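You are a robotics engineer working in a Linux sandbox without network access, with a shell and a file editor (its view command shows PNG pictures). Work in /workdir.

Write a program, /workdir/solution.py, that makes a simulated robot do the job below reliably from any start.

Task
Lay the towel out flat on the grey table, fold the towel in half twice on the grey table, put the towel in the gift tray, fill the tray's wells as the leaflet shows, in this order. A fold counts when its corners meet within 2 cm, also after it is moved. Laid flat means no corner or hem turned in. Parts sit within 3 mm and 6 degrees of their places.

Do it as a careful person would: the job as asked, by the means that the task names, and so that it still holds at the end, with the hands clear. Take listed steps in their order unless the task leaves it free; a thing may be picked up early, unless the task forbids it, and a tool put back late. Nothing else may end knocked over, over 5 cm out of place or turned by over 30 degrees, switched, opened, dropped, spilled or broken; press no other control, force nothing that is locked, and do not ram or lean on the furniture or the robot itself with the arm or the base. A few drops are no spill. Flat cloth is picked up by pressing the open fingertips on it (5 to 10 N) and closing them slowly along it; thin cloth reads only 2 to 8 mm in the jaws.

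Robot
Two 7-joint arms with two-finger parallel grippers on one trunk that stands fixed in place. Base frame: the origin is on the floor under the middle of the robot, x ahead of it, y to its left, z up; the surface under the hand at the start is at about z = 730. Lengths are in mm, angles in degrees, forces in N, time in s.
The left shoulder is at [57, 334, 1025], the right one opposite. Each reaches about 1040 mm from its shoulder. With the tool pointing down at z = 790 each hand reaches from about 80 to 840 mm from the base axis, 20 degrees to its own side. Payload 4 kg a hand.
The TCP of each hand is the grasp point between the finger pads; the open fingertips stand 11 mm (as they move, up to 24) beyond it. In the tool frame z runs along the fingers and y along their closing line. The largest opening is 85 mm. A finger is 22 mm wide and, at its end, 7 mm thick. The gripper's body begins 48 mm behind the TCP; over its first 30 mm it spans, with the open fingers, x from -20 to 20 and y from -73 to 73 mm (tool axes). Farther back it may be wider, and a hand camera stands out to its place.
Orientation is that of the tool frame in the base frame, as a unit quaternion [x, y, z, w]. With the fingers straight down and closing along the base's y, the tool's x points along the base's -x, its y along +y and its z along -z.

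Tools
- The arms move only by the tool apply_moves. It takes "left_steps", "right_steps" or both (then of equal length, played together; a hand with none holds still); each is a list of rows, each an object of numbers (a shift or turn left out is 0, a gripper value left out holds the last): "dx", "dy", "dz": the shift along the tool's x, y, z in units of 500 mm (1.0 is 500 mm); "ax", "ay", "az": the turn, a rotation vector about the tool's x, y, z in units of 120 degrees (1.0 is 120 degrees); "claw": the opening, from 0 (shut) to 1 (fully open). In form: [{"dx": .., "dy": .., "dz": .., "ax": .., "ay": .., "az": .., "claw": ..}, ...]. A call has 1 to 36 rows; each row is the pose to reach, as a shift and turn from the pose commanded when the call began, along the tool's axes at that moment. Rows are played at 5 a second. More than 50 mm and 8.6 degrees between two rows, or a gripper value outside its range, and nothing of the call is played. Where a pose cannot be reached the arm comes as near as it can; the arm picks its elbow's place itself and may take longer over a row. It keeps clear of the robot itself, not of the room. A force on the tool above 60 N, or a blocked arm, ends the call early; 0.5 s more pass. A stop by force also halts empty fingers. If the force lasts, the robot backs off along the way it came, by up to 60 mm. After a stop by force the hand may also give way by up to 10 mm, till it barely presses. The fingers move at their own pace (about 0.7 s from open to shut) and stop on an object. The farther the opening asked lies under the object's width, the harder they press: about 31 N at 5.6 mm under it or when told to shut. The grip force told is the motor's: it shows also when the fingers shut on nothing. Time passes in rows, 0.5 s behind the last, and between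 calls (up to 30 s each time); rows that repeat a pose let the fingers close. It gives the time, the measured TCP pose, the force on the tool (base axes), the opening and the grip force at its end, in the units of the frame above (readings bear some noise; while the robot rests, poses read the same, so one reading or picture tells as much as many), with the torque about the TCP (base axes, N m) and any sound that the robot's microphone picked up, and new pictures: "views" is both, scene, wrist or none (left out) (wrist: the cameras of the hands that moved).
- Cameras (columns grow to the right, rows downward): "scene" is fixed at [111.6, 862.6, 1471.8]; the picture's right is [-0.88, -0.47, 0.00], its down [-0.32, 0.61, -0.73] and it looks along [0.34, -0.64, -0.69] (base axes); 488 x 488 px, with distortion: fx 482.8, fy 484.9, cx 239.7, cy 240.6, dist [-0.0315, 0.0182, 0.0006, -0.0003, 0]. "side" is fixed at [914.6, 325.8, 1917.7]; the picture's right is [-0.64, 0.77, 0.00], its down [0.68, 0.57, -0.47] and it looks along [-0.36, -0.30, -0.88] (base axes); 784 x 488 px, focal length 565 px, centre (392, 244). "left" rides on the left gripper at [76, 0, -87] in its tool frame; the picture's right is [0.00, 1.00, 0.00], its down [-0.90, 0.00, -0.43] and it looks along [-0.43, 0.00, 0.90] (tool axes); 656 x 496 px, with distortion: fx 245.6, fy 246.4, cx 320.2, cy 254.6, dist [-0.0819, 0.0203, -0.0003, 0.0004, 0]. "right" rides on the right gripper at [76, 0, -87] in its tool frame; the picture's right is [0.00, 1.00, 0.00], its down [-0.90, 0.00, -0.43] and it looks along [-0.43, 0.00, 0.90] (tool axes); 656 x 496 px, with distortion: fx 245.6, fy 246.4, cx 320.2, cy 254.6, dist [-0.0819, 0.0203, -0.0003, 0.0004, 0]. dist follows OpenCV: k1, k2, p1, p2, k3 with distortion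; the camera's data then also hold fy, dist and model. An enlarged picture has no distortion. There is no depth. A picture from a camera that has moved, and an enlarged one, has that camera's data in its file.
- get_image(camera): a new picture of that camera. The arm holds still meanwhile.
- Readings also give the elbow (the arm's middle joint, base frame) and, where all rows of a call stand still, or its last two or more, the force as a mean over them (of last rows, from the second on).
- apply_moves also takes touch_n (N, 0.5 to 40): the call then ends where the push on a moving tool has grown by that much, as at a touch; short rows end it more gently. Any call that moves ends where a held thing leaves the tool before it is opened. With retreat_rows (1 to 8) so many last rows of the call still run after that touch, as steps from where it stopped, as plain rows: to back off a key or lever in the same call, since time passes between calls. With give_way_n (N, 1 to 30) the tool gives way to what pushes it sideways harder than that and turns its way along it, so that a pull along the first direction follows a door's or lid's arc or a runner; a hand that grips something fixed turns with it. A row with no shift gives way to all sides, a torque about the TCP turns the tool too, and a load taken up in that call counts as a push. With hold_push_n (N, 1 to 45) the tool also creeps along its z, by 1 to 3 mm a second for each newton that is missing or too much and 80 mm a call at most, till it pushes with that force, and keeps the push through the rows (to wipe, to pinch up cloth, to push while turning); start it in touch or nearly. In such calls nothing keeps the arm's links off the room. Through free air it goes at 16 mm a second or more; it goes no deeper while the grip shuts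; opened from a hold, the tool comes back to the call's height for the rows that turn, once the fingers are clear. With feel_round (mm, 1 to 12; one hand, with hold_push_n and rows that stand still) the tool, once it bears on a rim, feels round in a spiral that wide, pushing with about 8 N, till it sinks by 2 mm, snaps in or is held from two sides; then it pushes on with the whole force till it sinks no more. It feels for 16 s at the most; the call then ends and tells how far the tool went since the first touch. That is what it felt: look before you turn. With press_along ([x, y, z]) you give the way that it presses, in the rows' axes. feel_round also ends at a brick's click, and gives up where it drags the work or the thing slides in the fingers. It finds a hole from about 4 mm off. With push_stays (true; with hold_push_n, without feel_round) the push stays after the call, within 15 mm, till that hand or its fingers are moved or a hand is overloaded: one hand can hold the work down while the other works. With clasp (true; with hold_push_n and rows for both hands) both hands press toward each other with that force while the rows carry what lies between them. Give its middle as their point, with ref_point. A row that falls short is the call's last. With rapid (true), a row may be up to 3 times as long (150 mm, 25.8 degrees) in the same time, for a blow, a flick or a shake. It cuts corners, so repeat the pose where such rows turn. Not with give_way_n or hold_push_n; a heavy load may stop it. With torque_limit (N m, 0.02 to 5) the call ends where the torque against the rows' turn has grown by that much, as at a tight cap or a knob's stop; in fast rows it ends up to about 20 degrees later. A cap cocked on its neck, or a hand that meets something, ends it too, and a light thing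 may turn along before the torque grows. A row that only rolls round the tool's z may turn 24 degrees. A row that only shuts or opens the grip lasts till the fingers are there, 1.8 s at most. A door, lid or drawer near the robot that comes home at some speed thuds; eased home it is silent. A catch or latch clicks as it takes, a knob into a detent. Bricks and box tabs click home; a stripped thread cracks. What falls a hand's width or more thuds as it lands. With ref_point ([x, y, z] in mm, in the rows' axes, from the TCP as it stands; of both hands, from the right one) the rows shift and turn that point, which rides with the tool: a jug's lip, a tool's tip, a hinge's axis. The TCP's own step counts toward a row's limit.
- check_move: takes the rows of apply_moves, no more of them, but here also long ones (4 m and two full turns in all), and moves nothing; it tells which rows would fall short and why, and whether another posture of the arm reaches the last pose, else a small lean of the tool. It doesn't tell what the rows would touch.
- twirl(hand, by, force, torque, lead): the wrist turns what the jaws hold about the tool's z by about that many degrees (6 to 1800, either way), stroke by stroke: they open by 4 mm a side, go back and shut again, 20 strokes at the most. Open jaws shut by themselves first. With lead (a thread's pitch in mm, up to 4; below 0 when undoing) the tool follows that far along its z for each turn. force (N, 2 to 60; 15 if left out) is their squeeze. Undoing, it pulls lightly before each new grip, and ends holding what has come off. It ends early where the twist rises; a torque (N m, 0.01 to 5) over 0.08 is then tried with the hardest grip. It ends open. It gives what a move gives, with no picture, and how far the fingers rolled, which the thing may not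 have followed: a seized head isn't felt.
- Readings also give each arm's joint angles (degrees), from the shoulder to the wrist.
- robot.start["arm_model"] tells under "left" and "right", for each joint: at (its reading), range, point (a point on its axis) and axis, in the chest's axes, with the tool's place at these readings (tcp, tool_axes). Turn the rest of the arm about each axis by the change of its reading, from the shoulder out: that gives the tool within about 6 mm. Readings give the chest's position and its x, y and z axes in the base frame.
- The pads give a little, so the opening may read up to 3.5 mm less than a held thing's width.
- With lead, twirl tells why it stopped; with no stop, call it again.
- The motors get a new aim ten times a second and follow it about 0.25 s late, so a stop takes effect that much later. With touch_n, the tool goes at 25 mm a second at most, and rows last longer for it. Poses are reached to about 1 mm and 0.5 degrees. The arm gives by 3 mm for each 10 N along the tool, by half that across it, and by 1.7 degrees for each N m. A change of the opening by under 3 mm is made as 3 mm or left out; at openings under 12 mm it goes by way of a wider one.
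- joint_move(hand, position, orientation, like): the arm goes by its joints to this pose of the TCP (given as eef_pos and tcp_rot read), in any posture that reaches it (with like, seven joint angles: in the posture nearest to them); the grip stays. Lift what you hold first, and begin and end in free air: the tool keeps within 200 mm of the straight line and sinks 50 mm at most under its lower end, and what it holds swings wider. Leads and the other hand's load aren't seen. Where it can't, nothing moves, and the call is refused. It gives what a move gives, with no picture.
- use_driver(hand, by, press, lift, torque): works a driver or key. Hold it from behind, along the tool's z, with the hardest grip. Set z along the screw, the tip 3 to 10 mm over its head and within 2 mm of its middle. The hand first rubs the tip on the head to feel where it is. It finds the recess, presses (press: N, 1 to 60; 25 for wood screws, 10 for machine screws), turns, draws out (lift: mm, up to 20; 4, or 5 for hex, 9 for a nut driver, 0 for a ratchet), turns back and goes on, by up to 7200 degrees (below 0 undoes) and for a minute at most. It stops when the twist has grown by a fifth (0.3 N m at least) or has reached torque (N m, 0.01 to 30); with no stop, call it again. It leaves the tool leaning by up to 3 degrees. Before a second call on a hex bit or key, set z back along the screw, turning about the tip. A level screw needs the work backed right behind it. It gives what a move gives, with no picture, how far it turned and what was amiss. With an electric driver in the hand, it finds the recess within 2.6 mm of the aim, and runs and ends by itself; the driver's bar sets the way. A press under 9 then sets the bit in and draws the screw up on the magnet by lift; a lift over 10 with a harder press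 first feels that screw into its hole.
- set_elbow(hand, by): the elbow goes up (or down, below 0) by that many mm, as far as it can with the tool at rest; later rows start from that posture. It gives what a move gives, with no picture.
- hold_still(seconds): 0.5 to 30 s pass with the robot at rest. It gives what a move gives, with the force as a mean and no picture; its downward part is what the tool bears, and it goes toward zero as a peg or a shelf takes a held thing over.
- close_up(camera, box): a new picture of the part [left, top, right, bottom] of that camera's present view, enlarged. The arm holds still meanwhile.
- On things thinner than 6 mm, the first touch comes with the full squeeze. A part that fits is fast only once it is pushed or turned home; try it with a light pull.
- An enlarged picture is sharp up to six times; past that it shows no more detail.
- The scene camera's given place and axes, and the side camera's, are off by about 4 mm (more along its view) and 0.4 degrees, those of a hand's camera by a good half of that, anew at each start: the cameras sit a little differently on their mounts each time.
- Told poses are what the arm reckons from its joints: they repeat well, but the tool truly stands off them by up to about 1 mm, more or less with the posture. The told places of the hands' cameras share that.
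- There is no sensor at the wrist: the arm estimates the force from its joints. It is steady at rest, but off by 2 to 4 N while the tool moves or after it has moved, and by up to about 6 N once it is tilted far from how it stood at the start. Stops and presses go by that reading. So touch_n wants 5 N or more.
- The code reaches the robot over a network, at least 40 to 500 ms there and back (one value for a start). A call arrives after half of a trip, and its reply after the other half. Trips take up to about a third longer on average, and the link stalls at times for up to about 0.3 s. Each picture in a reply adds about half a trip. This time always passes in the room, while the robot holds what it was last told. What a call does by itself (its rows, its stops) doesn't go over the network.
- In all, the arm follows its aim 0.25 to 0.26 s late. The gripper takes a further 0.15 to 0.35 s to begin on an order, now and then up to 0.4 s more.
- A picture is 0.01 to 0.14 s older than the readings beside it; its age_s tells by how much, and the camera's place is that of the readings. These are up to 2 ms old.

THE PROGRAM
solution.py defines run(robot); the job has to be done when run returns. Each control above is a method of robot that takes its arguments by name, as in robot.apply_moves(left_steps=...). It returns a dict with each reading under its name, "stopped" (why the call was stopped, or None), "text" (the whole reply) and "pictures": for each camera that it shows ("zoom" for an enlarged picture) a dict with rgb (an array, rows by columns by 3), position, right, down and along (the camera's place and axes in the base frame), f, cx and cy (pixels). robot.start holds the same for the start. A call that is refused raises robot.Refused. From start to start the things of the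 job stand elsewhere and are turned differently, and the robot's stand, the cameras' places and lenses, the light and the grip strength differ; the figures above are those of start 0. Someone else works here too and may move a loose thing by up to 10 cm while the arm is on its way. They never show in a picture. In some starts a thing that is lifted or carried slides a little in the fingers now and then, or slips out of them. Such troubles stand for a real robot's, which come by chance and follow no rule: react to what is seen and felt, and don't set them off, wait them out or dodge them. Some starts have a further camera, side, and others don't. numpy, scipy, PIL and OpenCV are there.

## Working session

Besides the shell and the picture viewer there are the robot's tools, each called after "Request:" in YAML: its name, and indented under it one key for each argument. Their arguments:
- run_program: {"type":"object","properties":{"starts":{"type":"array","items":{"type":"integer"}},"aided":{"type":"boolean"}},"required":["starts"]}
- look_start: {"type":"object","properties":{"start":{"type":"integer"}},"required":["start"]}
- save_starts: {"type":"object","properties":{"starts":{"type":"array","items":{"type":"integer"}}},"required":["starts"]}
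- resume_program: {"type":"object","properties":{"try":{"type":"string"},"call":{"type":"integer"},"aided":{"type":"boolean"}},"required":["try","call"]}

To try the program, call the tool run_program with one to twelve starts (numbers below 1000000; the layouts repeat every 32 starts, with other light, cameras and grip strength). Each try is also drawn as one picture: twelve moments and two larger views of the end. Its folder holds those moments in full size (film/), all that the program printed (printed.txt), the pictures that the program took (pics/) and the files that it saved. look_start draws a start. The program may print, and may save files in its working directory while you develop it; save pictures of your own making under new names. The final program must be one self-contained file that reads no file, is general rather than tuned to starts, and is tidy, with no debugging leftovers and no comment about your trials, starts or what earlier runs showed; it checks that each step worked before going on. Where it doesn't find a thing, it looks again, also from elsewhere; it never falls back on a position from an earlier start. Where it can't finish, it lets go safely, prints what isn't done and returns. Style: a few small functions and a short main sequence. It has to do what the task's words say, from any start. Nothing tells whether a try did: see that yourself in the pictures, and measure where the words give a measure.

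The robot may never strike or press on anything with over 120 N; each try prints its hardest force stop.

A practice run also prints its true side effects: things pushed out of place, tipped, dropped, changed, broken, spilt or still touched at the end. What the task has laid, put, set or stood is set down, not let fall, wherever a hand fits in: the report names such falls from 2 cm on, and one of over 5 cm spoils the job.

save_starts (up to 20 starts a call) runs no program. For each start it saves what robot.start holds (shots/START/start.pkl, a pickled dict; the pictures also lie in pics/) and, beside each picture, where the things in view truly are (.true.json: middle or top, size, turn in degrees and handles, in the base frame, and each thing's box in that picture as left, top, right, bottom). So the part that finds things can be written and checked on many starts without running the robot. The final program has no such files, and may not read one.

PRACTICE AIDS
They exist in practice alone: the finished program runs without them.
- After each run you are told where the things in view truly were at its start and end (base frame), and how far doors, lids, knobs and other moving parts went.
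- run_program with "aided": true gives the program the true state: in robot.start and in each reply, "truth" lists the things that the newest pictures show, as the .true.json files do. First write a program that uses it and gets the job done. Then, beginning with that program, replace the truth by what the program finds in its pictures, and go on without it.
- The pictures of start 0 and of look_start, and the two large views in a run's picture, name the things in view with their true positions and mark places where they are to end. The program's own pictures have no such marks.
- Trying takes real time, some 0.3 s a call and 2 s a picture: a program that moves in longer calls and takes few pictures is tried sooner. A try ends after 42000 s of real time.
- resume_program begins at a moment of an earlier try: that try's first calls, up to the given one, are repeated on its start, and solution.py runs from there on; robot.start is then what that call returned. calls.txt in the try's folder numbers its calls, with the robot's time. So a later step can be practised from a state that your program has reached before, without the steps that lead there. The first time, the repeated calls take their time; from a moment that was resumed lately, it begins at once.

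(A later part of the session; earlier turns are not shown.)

```bash
cd /workdir; cat src/a_core.py src/b_site.py
```

```text
"""Lays the towel out, folds it twice, puts it in the gift tray and fills the tray's wells.

Lengths are in mm and angles in degrees, in the base frame. A pose is the array
[x, y, z, yaw, lean along x, lean along y] of a hand whose fingers point down; its
place is that of the shut fingertips.
"""
import itertools

import cv2
import numpy as np
from scipy import ndimage, optimize
from scipy.spatial.transform import Rotation

BOTH = ("left", "right")
OTHER = {"left": "right", "right": "left"}
SIDE = {"left": 1, "right": -1}
SHOULDER = {"left": np.array([57, 334, 1025]), "right": np.array([57, -334, 1025])}
REACH = (265, 722)           # from the shoulder to the wrist's middle
TIP = 24.5                   # from the TCP to the shut fingertips
WRIST = 310 + TIP            # from the wrist's middle to the shut fingertips
CAMERA = (76, 87 + TIP)      # a hand's camera stands this far beside and behind them
ELBOW_UP = [0, 20, 0, 80, 0, 80, 0]
TABLE = 730
X, Y = np.array([1., 0.]), np.array([0., 1.])


class Failed(Exception):
    """A step did not work out."""


# ---------------------------------------------------------------- geometry

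def unit(v):
    return np.asarray(v, float) / max(np.linalg.norm(v), 1e-9)


def length(v):
    return np.linalg.norm(v, axis=-1)


def heading(angle):
    return np.array([np.cos(np.radians(angle)), np.sin(np.radians(angle))])


def bearing(v):
    return np.degrees(np.arctan2(v[1], v[0]))


def across(v):
    return np.array([-v[1], v[0]])


def turning(angle):
    return np.array([heading(angle), heading(angle + 90)]).T


def nearest(angle, to, period=360):
    """The angle, less whole periods, that is nearest to another."""
    return to + (angle - to + period / 2) % period - period / 2


def pose(xy, z, yaw=0., lean=(0., 0.)):
    return np.array([xy[0], xy[1], z, yaw, lean[0], lean[1]], float)


def shifted(p, xy=(0, 0), z=0):
    return p + pose(xy, z)


def leaning(lean):
    return Rotation.from_rotvec([lean[1], -lean[0], 0], degrees=True)


def axes(p):
    """The tool's x, y and z at a pose, as columns."""
    turn = leaning(p[4:]) * Rotation.from_euler("z", p[3], degrees=True)
    return turn.as_matrix() @ np.diag([-1., 1., -1.])


def reaches(hand, p):
    wrist = p[:3] - WRIST * axes(p)[:, 2] - SHOULDER[hand]
    return length(wrist[:2]) > REACH[0] and length(wrist) < REACH[1]


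def in_reach(hand, p, way=None):
    """The pose, leaning no more than the arm needs to get there (along a given way, or radially)."""
    way = unit(p[:2] - SHOULDER[hand][:2]) if way is None else way
    leans = (p + pose((0, 0), 0, 0, way * angle) for angle in sorted(range(-44, 45, 2), key=abs))
    return next((q for q in leans if reaches(hand, q)), p)


def easy_yaw(hand, xy):
    """The yaw in the middle of the wrist's range, with the camera facing away from the shoulder."""
    return bearing(np.subtract(xy[:2], SHOULDER[hand][:2])) + 180 * SIDE[hand]


def maximise(score, start, step):
    options = {"initial_simplex": np.vstack([start, start + step * np.eye(len(start))]), "xatol": .02, "maxfev": 400}
    return optimize.minimize(lambda v: -score(v), start, method="Nelder-Mead", options=options).x


# ---------------------------------------------------------------- pictures

def project(cam, points):
    """Pixels of points in a picture."""
    v = np.asarray(points, float) - cam["position"]
    depth = np.maximum(v @ cam["along"], 1)
    x, y = v @ cam["right"] / depth, v @ cam["down"] / depth
    k1, k2 = cam.get("dist", (0, 0))[:2]
    r2 = x * x + y * y
    gain = 1 + k1 * r2 + k2 * r2 * r2
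    return np.stack([cam["cx"] + cam["f"] * gain * x, cam["cy"] + cam.get("fy", cam["f"]) * gain * y], -1)


def shades(cam, image, xy, z):
    """Values of an image made from a picture, at places on a level plane."""
    pixel = project(cam, np.column_stack([xy, np.broadcast_to(z, len(xy))]))
    return ndimage.map_coordinates(image, pixel.T[::-1], order=1, mode="nearest")


class Plan:
    """A picture as seen from straight above on a level plane; columns run along x, rows along y."""

    def __init__(self, cam, low, high, z, scale=1.):
        self.cam, self.low, self.z, self.scale = cam, np.asarray(low, float), z, scale
        x, y = np.meshgrid(*(np.arange(a, b, 1 / scale) for a, b in zip(low, high)))
        self.xy = np.dstack([x, y])
        pixel = project(cam, np.dstack([x, y, np.full_like(x, z)])).astype(np.float32)
        self.rgb = cv2.remap(cam["rgb"], pixel, None, cv2.INTER_LINEAR, borderMode=cv2.BORDER_REPLICATE)
        self.seen = ((pixel >= 0) & (pixel < cam["rgb"].shape[1::-1])).all(-1)

    def places(self, pixels):
        return self.low + np.reshape(pixels, (-1, 2)) / self.scale

    def at(self, image, xy):
        """Values of an image of this plan at places."""
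        pixel = (np.asarray(xy) - self.low) * self.scale
        return ndimage.map_coordinates(image.astype(np.float32), [pixel[..., 1], pixel[..., 0]], order=1)


def tints(rgb, grey=None):
    """Log brightness, and the log of red and blue over green, all against the table's grey."""
    r, g, b = np.moveaxis(np.log(blurred(rgb, .8) + 6), -1, 0)
    maps = np.array([g, r - g, b - g])
    if grey is None:
        grey = (abs(maps[1]) < .3) & (abs(maps[2]) < .3) & (g > np.log(50))
    return maps - np.median(maps[:, grey], axis=1)[:, None, None]


def blurred(image, sigma):
    return cv2.GaussianBlur(image.astype(np.float32), (0, 0), sigma)


def disc(radius):
    return cv2.getStructuringElement(cv2.MORPH_ELLIPSE, (2 * int(radius) + 1,) * 2)


def morph(image, operation, radius):
    if image.dtype == bool:
        return cv2.morphologyEx(image.astype(np.uint8), operation, disc(radius)) > 0
    return cv2.morphologyEx(image, operation, disc(radius))


def blobs(mask, least=1):
    """The connected patches of a mask, largest first."""
    count, labels, stats, _ = cv2.connectedComponentsWithStats(mask.astype(np.uint8))
    order = sorted(range(1, count), key=lambda i: -stats[i, cv2.CC_STAT_AREA])
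    return [labels == i for i in order[:12] if stats[i, cv2.CC_STAT_AREA] >= least]


def outline(mask):
    found, _ = cv2.findContours(mask.astype(np.uint8), cv2.RETR_EXTERNAL, cv2.CHAIN_APPROX_NONE)
    return max(found, key=cv2.contourArea)[:, 0]


# ---------------------------------------------------------------- the robot

class Hands:
    """Moves the two hands through poses and takes pictures with their cameras."""

    def __init__(self, robot):
        self.robot, self.now = robot, robot.start
        self.aim, self.lens = {}, {}
        for hand in BOTH:
            wrist_turn = SIDE[hand] * self.now[hand + "_joint angles"][6]
            self.aim[hand] = self.measured(hand, easy_yaw(hand, self.now[hand + "_eef_pos"]) - wrist_turn)

    def untwist(self):
        """Brings arms whose shoulders have wound backward into the usual posture."""
        for hand in BOTH:
            swing, bend = self.now[hand + "_joint angles"][:2]
            if bend < 0 or abs(swing) > 110:
                self.lift([hand], max(1, TABLE + 340 - self.aim[hand][2]))
                place = [400, float(np.clip(self.aim[hand][1] * SIDE[hand], 300, 650) * SIDE[hand]), TABLE + 380]
                try:
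                    self.now = self.robot.joint_move(hand=hand, position=place, orientation=[1, 0, 0, 0], like=ELBOW_UP)
                except self.robot.Refused as refusal:
                    print(f"The {hand} arm keeps its posture: {refusal}")
                self.aim[hand] = self.measured(hand, 180 * SIDE[hand])

    def measured(self, hand, near_yaw):
        turn = Rotation.from_quat(self.now[hand + "_tcp_rot"])
        z = turn.apply([0, 0, 1])
        lean = unit(z[:2]) * np.degrees(np.arccos(np.clip(-z[2], -1, 1)))
        yaw = bearing((leaning(lean).inv() * turn).apply([-1, 0, 0]))
        return np.array([*(self.now[hand + "_eef_pos"] + TIP * z), nearest(yaw, near_yaw), *lean])

    def width(self, hand):
        return self.now[hand + "_width"]

    def force(self, hand):
        return np.array(self.now[hand + "_contact_force"])

    def move(self, ways, step=45, claw=None, wait=0, **options):
        """Leads hands through their lists of poses in step; returns why they stopped early, or None."""
        ways = {hand: np.vstack([self.aim[hand], way]) for hand, way in ways.items()}
        rows = {hand: [] for hand in ways}
        for k in range(1, len(next(iter(ways.values())))):
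            legs = [way[k] - way[k - 1] for way in ways.values()]
            count = max(max(length(d[:3]) / step, length(d[3:]) / 8) for d in legs)
            for hand, way in ways.items():
                rows[hand] += list(np.linspace(way[k - 1], way[k], max(1, int(np.ceil(count))) + 1)[1:])
        rows = {hand: part + part[-1:] * wait for hand, part in rows.items()}
        for first in range(0, len(next(iter(rows.values()))), 36):
            stopped = self.play({hand: part[first:first + 36] for hand, part in rows.items()}, claw, options)
            if stopped:
                return stopped

    def play(self, rows, claw, options):
        steps = {hand + "_steps": [self.row(hand, p, claw) for p in part] for hand, part in rows.items()}
        self.now = self.robot.apply_moves(**steps, **options)
        reached = {hand: self.measured(hand, (self.aim[hand][3] + part[-1][3]) / 2) for hand, part in rows.items()}
        off = [reached[hand] - part[-1] for hand, part in rows.items()]
        short = any(length(d[:3]) > 12 or length(d[3:]) > 4 for d in off)
        astray = self.now["stopped"] or short or "hold_push_n" in options
        self.aim.update(reached if astray else {hand: part[-1] for hand, part in rows.items()})
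        return self.now["stopped"] or ("fell short" if short else None)

    def row(self, hand, p, claw):
        frame = axes(self.aim[hand])
        shift = frame.T @ (p[:3] - self.aim[hand][:3] - TIP * (axes(p) - frame)[:, 2]) / 500
        turn = Rotation.from_matrix(frame.T @ axes(p)).as_rotvec(degrees=True) / 120
        row = dict(zip(("dx", "dy", "dz", "ax", "ay", "az"), map(float, [*shift, *turn])))
        return row if claw is None else {**row, "claw": min(1., claw / 85)}

    def grip(self, which, claw):
        """Opens or shuts the fingers and waits till they stand still."""
        self.move({hand: self.aim[hand] for hand in which}, claw=claw, wait=3)
        for _ in range(3):
            before = [self.width(hand) for hand in which]
            if all(abs(width - claw) < 4 for width in before):
                return
            self.move({hand: self.aim[hand] for hand in which})
            if np.allclose(before, [self.width(hand) for hand in which], atol=.5):
                return

    def lift(self, which, by, **options):
        return self.move({hand: in_reach(hand, shifted(self.aim[hand], z=by)) for hand in which}, **options)

    def out_of_way(self, hand, y):
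        """The goal, if it needs one, that takes the other hand clear of a hand at this y."""
        other = OTHER[hand]
        aside = in_reach(other, pose((380, y + 420 * SIDE[other]), TABLE + 290, 180 * SIDE[other]))
        return {other: aside} if (self.aim[other][1] - y) * SIDE[other] < 380 else {}

    def travel(self, goals, height=TABLE + 110, claw=None):
        """Up to a safe height, over to the goals and down to them; a hand with no goal stands aside."""
        if len(goals) == 1:
            (hand, goal), = goals.items()
            goals = {**goals, **self.out_of_way(hand, goal[1])}
        ways = {}
        for hand, goal in goals.items():
            start = self.aim[hand]
            ways[hand] = [in_reach(hand, shifted(start, z=max(0, height - start[2]))),
                          in_reach(hand, shifted(goal, z=max(0, height - goal[2]))), goal]
        return self.move(ways, claw=claw)

    def look(self, hand, low, high, height, z=TABLE, turn=0):
        """An enlarged picture of a rectangle from a camera this high above the table."""
        self.untwist()
        yaw = 180 * SIDE[hand] + turn
        xy = np.add(low, high) / 2 + (CAMERA[0] - .15 * height) * heading(yaw)
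        self.travel({hand: in_reach(hand, pose(xy, TABLE + height - CAMERA[1], yaw))}, claw=85)
        return self.zoom(hand, low, high, z)

    def picture(self, hand):
        cam = self.robot.get_image(camera=hand)["pictures"][hand]
        self.lens[hand] = cam, self.measured(hand, 0)
        return cam

    def zoom(self, hand, low, high, z):
        """An enlarged picture of a level rectangle."""
        if hand not in self.lens:
            self.picture(hand)
        cam, then = self.lens[hand]
        here = self.measured(hand, 0)
        corners = np.array([[x, y, z] for x in (low[0], high[0]) for y in (low[1], high[1])])
        pixels = project(cam, (corners - here[:3]) @ axes(here) @ axes(then).T + then[:3])
        size = np.array(cam["rgb"].shape[1::-1])
        half = size * min(.5, max(np.ptp(pixels, axis=0) / size) / 2)
        middle = np.clip((pixels.min(0) + pixels.max(0)) / 2, half, size - half)
        box = [int(v) for v in (*(middle - half), *(middle + half))]
        return self.robot.close_up(camera=hand, box=box)["pictures"]["zoom"]

# ---------------------------------------------------------------- the table and the tray

TRAY = np.array([282, 286])
RIM, TRAY_FLOOR, WELL_FLOOR = TABLE + 30, TABLE + 5, TABLE + 10
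SPOOLS = ("teal", "yellow", "cream")
SIZE = {"cedar": (28, 28, 44), "soap": (54, 26, 45), **dict.fromkeys(("spool", *SPOOLS), (30, 30, 46))}
WELL_ROW = -114              # the leaflet's wells, from the tray's middle, in the order of filling
WELLS = (("teal", -112.5), ("yellow", -71.5), ("cream", -30.5), ("cedar", 9.5), ("cedar", 48.5), ("soap", 100.5))
BED = np.array([0, 26])      # middle of the towel's compartment, from the tray's middle


class Site:
    """Where the tray and the free part of the table beside it are."""

    def __init__(self, hands):
        hands.untwist()
        self.find_tray(hands, (480, -300), (560, -80), (480, -520))
        self.far = self.tray[0] + TRAY[0] / 2 + 12
        hands.travel({"left": in_reach("left", pose((self.tray[0], self.right + 450), TABLE + 375, 180))})
        plan = Plan(hands.picture("left"), (self.far - 430, self.right + 30), (self.far, self.right + 850), TABLE, .5)
        self.near = first_edge(plan, 0, -1, self.far - 300, slice(0, 250))
        self.left = first_edge(plan, 1, 1, self.right + 600, slice(70, None))
        self.middle = np.array([(self.near + self.far) / 2, self.right + 245])

    def find_tray(self, hands, *places):
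        for x, y in places:
            hands.travel({"right": in_reach("right", pose((x, y), TABLE + 375, -180)),
                          "left": in_reach("left", pose((440, y + 620), TABLE + 375, 180))}, TABLE + 280, claw=85)
            match, self.tray = tray_in(hands.picture("right"), (120, -980), (900, 330))
            D.match = match
            if match > 1.1:
                self.right = max(self.in_tray(TRAY / 2)[1], self.in_tray(TRAY / (-2, 2))[1])
                return
        raise Failed("the gift tray was not found")

    def measure_tray(self, hands, filled):
        """Finds the tray anew and fixes its place by the wells that are still empty."""
        self.find_tray(hands, *(self.tray[:2] + (20, y) for y in (0, -120, 120)))
        row = self.in_tray((0, WELL_ROW))
        cam = hands.look("right", row - (150, 60), row + (150, 60), 300, RIM)
        self.tray, D.contrast = fit_wells(cam, self.tray, range(filled, len(WELLS)), (5, 2, .8))

    def relay(self):
        """The place beside the tray where the hands pass parts to each other."""
        return np.array([self.middle[0], np.clip(80, self.right + 90, self.right + 450)])

    def from_tray(self, xy):
        return (xy - self.tray[:2]) @ turning(self.tray[2])

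    def well(self, k):
        return self.in_tray((WELLS[k][1], WELL_ROW))

    def in_tray(self, xy):
        """A place given from the tray's middle along its sides."""
        return self.tray[:2] + turning(self.tray[2]) @ xy


def well_rim(k):
    """Points on a well's rim, from the tray's middle, with their outward normals."""
    name, x = WELLS[k]
    half = np.array(SIZE[name][:2]) / 2 + .5
    if name in SPOOLS:
        normals = heading(np.arange(0, 360, 9)).T
        return (x, WELL_ROW) + half * normals, normals
    sides = [(n, t) for n in (X, Y, -X, -Y) for t in np.linspace(-.8, .8, 10)]
    return np.array([(x, WELL_ROW) + half * (n + t * across(n)) for n, t in sides]), np.array([n for n, _ in sides])


def tray_in(cam, low, high):
    """Rough middle and turn of the tray within a rectangle, with the match: a wooden square with a row of holes."""
    plan = Plan(cam, low, high, RIM, .5)
    bright, red, blue = tints(plan.rgb)
    wood, best = np.clip(red - blue, 0, .35) * plan.seen, (0, None)
    for turn in range(-24, 25, 3):
        x, y = np.meshgrid(np.arange(-170, 171, 2), np.arange(-170, 171, 2))
        x, y = np.moveaxis(np.dstack([x, y]) @ turning(turn), -1, 0)
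        square = (abs(x) < TRAY[0] / 2) & (abs(y) < TRAY[1] / 2)
        strip = (abs(x) < TRAY[0] / 2 - 4) & (abs(y - WELL_ROW) < 24)
        holes = sum(length(np.dstack([(x - at) / SIZE[name][0], (y - WELL_ROW) / SIZE[name][1]])) < .55
                    for name, at in WELLS)
        match = cv2.matchTemplate(wood, square.astype(np.float32), cv2.TM_CCOEFF_NORMED)
        pattern = (strip * (holes[strip].mean() - holes)).astype(np.float32)
        match += np.clip(cv2.matchTemplate(bright, pattern, cv2.TM_CCORR) / (pattern ** 2).sum(), 0, .3) * 2
        _, score, _, at = cv2.minMaxLoc(match)
        if score > best[0]:
            best = score, np.array([*(plan.places(at)[0] + 170), turn])
    return best


def fit_wells(cam, tray, which, gaps):
    """The tray's middle and turn that lay these empty wells' rims on a picture's edges, and how clear they are."""
    rims, normals = map(np.vstack, zip(*map(well_rim, which)))
    middle, bright = rims.mean(0), tints(cam["rgb"], np.ones(cam["rgb"].shape[:2], bool))[0]

    def contrast(v, gap):
        ring = [v[:2] + (rims - middle + side * normals) * (1 + v[3] / 100) @ turning(v[2]).T for side in (gap, -gap)]
        outer, inner = (shades(cam, bright, xy, RIM) for xy in ring)
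        return np.tanh(6 * (outer - inner)).mean() - .002 * (v[2] - tray[2]) ** 2 - .002 * v[3] ** 2

    v = np.array([*(tray[:2] + turning(tray[2]) @ middle), tray[2], 0])
    for gap in gaps:
        v = maximise(lambda u: contrast(u, gap), v, gap / 2)
    turn = v[2] if len(which) > 1 else tray[2]
    return np.array([*(v[:2] - turning(turn) @ middle), turn]), contrast(v, 1.5)


def first_edge(plan, axis, way, start, band):
    """Where the table ends: the first long straight edge met when going from a start along an axis."""
    maps = tints(plan.rgb)
    steps = np.gradient(maps[:, band] if axis == 0 else maps[:, :, band], axis=2 - axis)
    strength = abs(np.median(steps, axis=1 + axis)).sum(0)
    places = plan.xy[0, :, 0] if axis == 0 else plan.xy[:, 0, 1]
    strength[(places - start) * way < 0] = 0
    peaks = (strength > .35 * strength.max()) & (strength == ndimage.maximum_filter1d(strength, 7))
    return way * min(way * places[peaks])
```

```bash
cd /workdir; cat src/c_cloth.py
```

```text
# ---------------------------------------------------------------- seeing the towel

TOWEL = np.array([293, 410])
CORNERS = np.array([[-1, -1], [1, -1], [1, 1], [-1, 1]])


class Towel:
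    """The towel's outline on a level plane."""

    def __init__(self, cam, low, high, z=TABLE + 3):
        self.plan = Plan(cam, low, high, z)
        maps = tints(self.plan.rgb)
        self.teal = morph((maps[1] < -.3) & (maps[2] > -.25) & self.plan.seen, cv2.MORPH_OPEN, 1)
        bodies = blobs(morph(self.teal, cv2.MORPH_CLOSE, 11), 3000)
        if not bodies:
            raise Failed("the towel was not found")
        around = morph(bodies[0], cv2.MORPH_DILATE, 30)
        table = ~morph(bodies[0], cv2.MORPH_DILATE, 12) & (abs(maps[1:]) < .2).all(0)
        _, red, blue = (image - blurred(image * table, 20) / (blurred(table, 20) + 1e-6) for image in maps)
        narrow = morph(maps[0], cv2.MORPH_TOPHAT, 12)
        stripes = (narrow > .13) & (maps[0] > .12) | (narrow - blue > .17) & (blue < -.05) & (narrow > .03)
        mask = around & ((red < -.17) & (blue > -.25) | stripes & (blue > -.35) & (red < .15))
        mask = morph(morph(mask, cv2.MORPH_CLOSE, 3), cv2.MORPH_OPEN, 2) | morph(bodies[0], cv2.MORPH_ERODE, 4)
        self.body, self.mask = bodies[0], ndimage.binary_fill_holes(blobs(mask)[0])
        self.ring = self.plan.places(outline(self.mask))
        self.middle = self.plan.xy[self.mask].mean(0)
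        self.share = self.mask.sum() / TOWEL.prod()

    def spot(self, site, tip, along, depth):
        """Where to pinch close to a tip so that both fingers, closing across a way, bear on cloth."""
        grid = np.dstack(np.meshgrid(np.arange(-34, 35), np.arange(-34, 35)))
        patch = (abs(grid @ along) < 13) & (abs(grid @ across(along)) < 31)
        cover = cv2.filter2D(self.mask.astype(np.float32), -1, patch / patch.sum())
        x, y = np.moveaxis(self.plan.xy, -1, 0)
        free = self.mask & (x > site.near + 15) & (x < site.far) & (y > site.right + 28 + 22 * abs(along[0]))
        merit = cover - .008 * abs(length(self.plan.xy - tip) - depth) + 9 * free
        return self.plan.xy.reshape(-1, 2)[merit.argmax()]

    def tips(self):
        return cv2.approxPolyDP(cv2.convexHull(self.ring.astype(np.float32)), 5, True)[:, 0].astype(float)

    def long_hem(self):
        """Which points of the outline the stripes meet squarely."""
        dy, dx = np.gradient(cv2.GaussianBlur(self.teal.astype(np.float32), (0, 0), 1.5))
        ways = (dx + 1j * dy) ** 2 * morph(self.mask, cv2.MORPH_ERODE, 6)
        real, imag, total = (self.plan.at(cv2.GaussianBlur(part, (0, 0), 12), self.ring)
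                             for part in (ways.real, ways.imag, abs(ways)))
        along = (np.roll(self.ring, -20, 0) - np.roll(self.ring, 20, 0)) @ (1, 1j)
        return ((real - 1j * imag) * np.exp(2j * np.angle(along))).real > .7 * total

    def corners(self):
        """Where the sides of a four-sided outline meet, from the near right corner on by the far right one."""
        frame = turning(nearest(cv2.minAreaRect(self.ring.astype(np.float32))[2], 0, 90))
        corners = []
        for signs in CORNERS:
            local = self.ring @ frame * signs
            away, lines = local.max(0) - local, []
            for k in (0, 1):
                side = (away[:, k] > np.maximum(away[:, 1 - k], 15)) & (away[:, k] < 100) & (away[:, 1 - k] < 70)
                lines.append(cv2.fitLine(self.ring[side].astype(np.float32), cv2.DIST_L1, 0, .01, .01).reshape(2, 2)
                             if side.sum() > 10 else np.array([frame[:, k], self.middle]))
            normals = np.array([across(way) for way, _ in lines])
            corners.append(np.linalg.lstsq(normals, [n @ line[1] for n, line in zip(normals, lines)], rcond=None)[0])
        return np.array(corners)

    def is_oblong(self, size, under, over):
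        """Whether the outline has four sharp corners and sides of about these lengths."""
        corners = self.corners()
        excess = length(corners - np.roll(corners, -1, 0)) - np.tile(size, 2)
        blunt = max(length(self.ring - corner).min() for corner in corners)
        return -under < excess.min() and excess.max() < over and blunt < 12


def see_towel(hands, site, height=430, turn=0):
    low, high = (site.near - 20, site.right - 30), (site.far + 30, site.right + 550)
    return Towel(hands.look("left" if site.middle[1] > 0 else "right", low, high, height, turn=turn), low, high)


def exact_corners(hands, site):
    """The towel's corners as seen with the hand turned both ways, which evens out how its camera is mounted."""
    return np.mean([see_towel(hands, site, 480, turn).corners() for turn in (-90, 90)], axis=0)


def best_tips(towel, side):
    """Two tips that likely end a long hem, if possible on a given side, and whether the whole hem shows.

    With no side given, or no such hem, they are the tips farthest apart.
    """
    chords = np.roll(towel.ring, -15, 0) - np.roll(towel.ring, 15, 0)
    hem, choices = length(chords) / 30 * towel.long_hem(), []
    for tips in map(np.array, itertools.combinations(towel.tips(), 2)):
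        span, along = length(tips[1] - tips[0]), unit(tips[1] - tips[0])
        on, off = ((towel.ring - tips[0]) @ np.array([along, across(along)]).T).T
        from_end = np.minimum(on, span - on)
        seen = hem * (abs(chords @ along) > .88 * length(chords)) * (abs(off) < 12 + .35 * np.minimum(from_end, 110))
        merit = 2 * seen[from_end < 80].sum() + seen.sum() / 2 - abs(span - 400) + .3 * (tips.mean(0) - towel.middle) @ side
        choices.append((merit if span > 270 and side.any() else span - 900, tips, seen.sum() > 320))
    return max(choices, key=lambda choice: choice[0])[1:]


# ---------------------------------------------------------------- handling the towel

def on_cloth(hand, xy, up, yaw, lean=(0, 0)):
    """The pose with both fingertips this far above the table; it leans only across their closing line."""
    p = in_reach(hand, pose(xy, TABLE + up, yaw, lean), heading(yaw))
    return shifted(p, z=6 * np.sin(np.radians(length(p[4:]))))


def pair_of(first, second, up):
    """Poses for the hands at two places, closing across the line between them; close together, they keep back to back."""
    out = unit(first - second)
    if (out[1] if abs(out[1]) > .35 else out[0] * (first + second)[1]) < 0:
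        first, second, out = second, first, -out
    span, poses = length(first - second), {}
    for hand, xy, way in (("left", first, -out), ("right", second, out)):
        easy = easy_yaw(hand, xy)
        yaw = nearest(bearing(way), easy)
        if span > 290 or abs(yaw - easy) > 165:
            yaw = nearest(yaw, easy + (nearest(bearing(out), 90) - 90) / 2, 180)
        poses[hand] = on_cloth(hand, xy, up, yaw, 7 * way * (span < 170))
    return poses


def holding(hands):
    return [hand for hand in BOTH if 1 < hands.width(hand) < 15]


def pinch(hands, spots, opening=48):
    """Presses the fingertips on the cloth and shuts them; returns whether all these hands hold it."""
    if hands.travel({hand: shifted(p, z=40) for hand, p in spots.items()}, claw=opening):
        return False
    if hands.move({hand: [shifted(p, z=up) for up in (20, 6, 1, 0)] for hand, p in spots.items()}, step=25, wait=1):
        return False
    hands.grip(spots, 0)
    return set(spots) <= set(holding(hands))


def let_go(hands, which, opening=40):
    hands.move({hand: hands.aim[hand] for hand in which}, claw=opening)
    hands.lift(which, 70, step=25)


def take_tips(hands, site, towel, tips):
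    for depth, up in ((0, -1.5), (35, -3)):
        spots = pair_of(*(towel.spot(site, tip, unit(tips[0] - tips[1]), depth) for tip in tips), up)
        if length(spots["left"][:2] - spots["right"][:2]) < 120 or not all(map(reaches, BOTH, spots.values())):
            return False
        if pinch(hands, spots):
            return True
        let_go(hands, BOTH)
    return False


def gap_of(hands):
    return hands.aim["left"][:2] - hands.aim["right"][:2]


def lead(hands, path, step=25):
    """Leads both hands along (middle, height, gap from the right hand to the left one, lean)."""
    ways, before = {hand: [] for hand in BOTH}, bearing(gap_of(hands))
    for (middle, up, gap, lean), hand in itertools.product(path, BOTH):
        yaw = hands.aim[hand][3] + nearest(bearing(gap) - before, 0)
        apart = -7 * SIDE[hand] * unit(gap) * (length(gap) < 170)
        p = pose(middle + SIDE[hand] * gap / 2, TABLE + up, yaw, lean + apart)
        ways[hand].append(in_reach(hand, in_reach(hand, p, across(unit(gap)))))
    return hands.move(ways, step=step)


def hang_up(hands, site):
    """Lifts the towel clear of the table, with the hands side by side."""
    gap, middle = gap_of(hands), (hands.aim["left"][:2] + hands.aim["right"][:2]) / 2
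    turn = nearest(90 - bearing(gap), 0)
    return lead(hands, [(middle + t * (site.middle - middle), 100 + 250 * t, turning(t * turn) @ gap, 0 * X)
                        for t in (0, .33, .67, 1)], 35)


def stretch(hands, most):
    """Parts the hands step by step till the cloth begins to pull."""
    pulls = []
    while length(gap_of(hands)) < most and len(holding(hands)) == 2:
        if hands.move({hand: shifted(hands.aim[hand], 6 * SIDE[hand] * Y) for hand in BOTH}, wait=1):
            return
        pulls.append((hands.force("right") - hands.force("left"))[1] / 2)
        D.pulls.append('%d:%.1f'%(length(gap_of(hands)),pulls[-1]))
        if pulls[-1] > np.median(pulls) + 2.5:
            return


def lay_down(hands, site, to_edge):
    """Draws the hanging towel out on the table; a hem led over the near edge drops there and so cannot stay turned in."""
    gap = gap_of(hands)
    y = max(site.middle[1], site.right + 50 + gap[1] / 2)
    if to_edge:
        path = [(site.near + x, up, 0, lean) for x, up, lean in ((330, 310, 0), (330, 275, 0), (235, 215, 0),
                                                                 (15, 25, -12), (-10, 14, -15))]
    else:
        path = [(max(220, site.far - x), up, slack, 0) for x, up, slack in ((375, 310, 0), (375, 275, 0), (280, 215, 0),
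                                                                            (60, 15, 0), (40, 3, 40))]
    return lead(hands, [(np.array([x, y]), up, gap - slack * Y, lean * X) for x, up, slack, lean in path], 30)


def trail(hands, site, hand):
    """Lets the towel hang from one hand and lays it down, so that the corner that hung lowest comes to lie bare."""
    way, yaw = -SIDE[hand] * Y, nearest(90, easy_yaw(hand, site.middle), 180)
    path = [in_reach(hand, pose(site.middle + on * way, TABLE + up, yaw))
            for on, up in ((-230, 490), (-215, 420), (-140, 330), (150, 20), (170, 3))]
    let_go(hands, [OTHER[hand]])
    hands.travel({hand: hands.aim[hand], **hands.out_of_way(hand, path[-1][1])})
    hands.move({hand: path}, step=30)


def set_down(hands, site):
    """Lets go of the towel, lowering it first if it hangs."""
    held = holding(hands)
    if held and max(hands.aim[hand][2] for hand in held) > TABLE + 20:
        hands.move({hand: in_reach(hand, pose(np.maximum(hands.aim[hand][:2], (site.near + 60, site.right + 40)),
                                              TABLE + 12, hands.aim[hand][3])) for hand in held}, step=20)
    let_go(hands, BOTH)


def shake_out(hands, site, towel):
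    """Takes as few layers as it can at the far left tip and lets the others fall open."""
    tip = max(towel.tips(), key=sum)
    xy = towel.spot(site, tip, Y, 0)
    hand = "left" if xy[1] > -200 else "right"
    for up in (6, 3.5, 1, -2):
        if pinch(hands, {hand: on_cloth(hand, xy, up, nearest(90, easy_yaw(hand, xy), 180))}):
            trail(hands, site, hand)
            break
    set_down(hands, site)


def spread(hands, site, towel, side):
    """Lifts the towel by two tips and lays it down; returns the side of the hem that trailed, or zeros."""
    tips, whole_hem = best_tips(towel, side)
    if not take_tips(hands, site, towel, tips):
        shake_out(hands, site, see_towel(hands, site))
        return 0 * X
    to_edge = whole_hem and (towel.middle - tips[0]) @ across(gap_of(hands)) < 0
    if not hang_up(hands, site):
        stretch(hands, length(gap_of(hands)) + 5 if whole_hem else 445)
    if len(holding(hands)) == 2 and not lay_down(hands, site, to_edge):
        let_go(hands, BOTH)
        return X if to_edge else -X
    if holding(hands):
        trail(hands, site, min(holding(hands), key=hands.width))
    set_down(hands, site)
    return 0 * X


def draw_in(hands, site, towel):
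    """Slides a towel that hangs over the near edge onto the table, pressing on its far corners."""
    inner = towel.plan.xy[morph(towel.mask, cv2.MORPH_ERODE, 24)]
    spots = np.array([inner[np.argmax(inner @ (1, side))] for side in (.8, -.8)])
    if length(spots[0] - spots[1]) < 150:
        spots = towel.middle + np.array([75 * Y, -75 * Y])
    goals = spots + np.outer(np.clip(site.far - 42 - spots[:, 0], 5, 140), X)
    path = [pair_of(*xy, up) for xy, up in ((spots, 30), (spots, 15), (spots, 5), (spots, -2), (goals, -2), (goals, 15))]
    hands.travel(path[0], TABLE + 60, claw=30)
    hands.move({hand: [step[hand] for step in path[1:]] for hand in BOTH}, step=15)


def on_table(hands, site):
    """A view of the towel, after drawing in what hangs over the near edge."""
    towel = see_towel(hands, site)
    for _ in range(2):
        if towel.ring[:, 0].min() < site.near + 8 and towel.ring[:, 0].max() < site.far - 25:
            draw_in(hands, site, towel)
            towel = see_towel(hands, site)
    return towel


def lay_flat(hands, site):
    """Spreads the towel pass by pass; returns whether it lies flat."""
    side, to_edge = 0 * X, 0
    for _ in range(10):
        towel = on_table(hands, site)
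        if towel.is_oblong(TOWEL, 9, 20):
            return True
        if to_edge == 2:
            break
        side = spread(hands, site, towel, side)
        to_edge += side[0] > 0
    return False


def pinch_layers(hands, spots, least):
    """Pinches, and does it again more firmly while a hand has fewer layers than it should."""
    for _ in range(3):
        if pinch(hands, spots) and min(map(hands.width, BOTH)) > least:
            break
        if least and len(holding(hands)) == 2 and hands.width(max(BOTH, key=lambda hand: spots[hand][0])) > least:
            break
        hands.grip(BOTH, 50)
        spots = {hand: shifted(p, z=-1.5) for hand, p in spots.items()}
    return len(holding(hands)) == 2


def fold(hands, site, ends, drop, way, goal, layers):
    """Lifts the towel by two places on its middle line and lays the hanging halves down, the crease at a goal."""
    if pinch_layers(hands, pair_of(*ends, -1.5 * layers), 3.3 * (layers - 1)):
        gap = 1.025 * gap_of(hands)
        square = across(way) * np.sign(gap @ across(way)) * length(gap)
        path = [(drop + 55, drop + 25, 0), (drop + 30, drop - 5, 0), (60, 35, 20), (20, 8, 25), (0, 2, 25)]
        if not (lead(hands, [(ends.mean(0), drop + 25, gap, 0 * X)])
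                or lead(hands, [(goal - way * back, up, square, -way * lean) for back, up, lean in path])):
            let_go(hands, BOTH, 30)
            hands.move({hand: in_reach(hand, pose(hands.aim[hand][:2] + SIDE[hand] * 90 * Y, TABLE + 150, hands.aim[hand][3]))
                        for hand in BOTH})
            return
    set_down(hands, site)


def fold_twice(hands, site):
    """Folds the flat towel lengthwise, then across; returns whether both folds came out even."""
    corners = exact_corners(hands, site)
    ends = (corners[[0, 2]] + corners[[1, 3]]) / 2 + 2 * X
    crease = np.array([max(site.near + 25, 330 - .22 * abs(site.middle[1])), site.middle[1]])
    fold(hands, site, ends + np.outer((16, -16), unit(ends[1] - ends[0])), TOWEL[0] / 2, -X, crease, 1)
    if not see_towel(hands, site).is_oblong(TOWEL / (2, 1), 9, 14):
        return False
    corners = exact_corners(hands, site)
    ends = (corners[[0, 1]] + corners[[3, 2]]) / 2
    crease = np.array([site.tray[0] - 20, site.right + 75])
    fold(hands, site, ends + np.outer((11, -18), unit(ends[1] - ends[0])), TOWEL[1] / 2, -Y, crease, 2)
    return see_towel(hands, site).is_oblong(TOWEL / 2, 9, 15)


def to_tray(hands, site):
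    """Pinches the folded towel's last crease and draws it low over the rim, so that its layers stay together."""
    site.measure_tray(hands, 0)
    corners = exact_corners(hands, site)
    along = unit(corners[1] - corners[0])
    xy = corners[:2].mean(0) + 15 * along + 9 * across(along)
    yaw = nearest(bearing(along) + 90, easy_yaw("right", xy), 180)
    if pinch(hands, {"right": on_cloth("right", xy, 1.5, yaw)}, 52):
        yaw += site.tray[2] - bearing(along)
        path = [(xy - 5 * Y, 30), (xy - 30 * Y, 80)]
        path += [(site.in_tray(BED + (0, y)), up) for y, up in ((130, 80), (-68, 80), (-84, 40), (-95, 15), (-96, 7))]
        hands.move({"right": [on_cloth("right", place, up, yaw) for place, up in path]}, step=15)
        for opening in (20, 40):
            hands.move({"right": hands.aim["right"]}, claw=opening)
    let_go(hands, ["right"], 60)
    return lies_in_tray(hands, site)


def lies_in_tray(hands, site):
    middle = site.in_tray(BED)
    towel = Towel(hands.look("right", middle - 180, middle + 180, 330), middle - 180, middle + 180, TRAY_FLOOR + 8)
    body = site.from_tray(towel.plan.xy[towel.body]) - BED
    sides = np.sort(cv2.minAreaRect(body.astype(np.float32))[1])
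    D.sides = sides, abs(body).max(0)
    return (abs(body).max(0) < (142, 120)).all() and (sides > (130, 168)).all() and (sides < (172, 228)).all()
```

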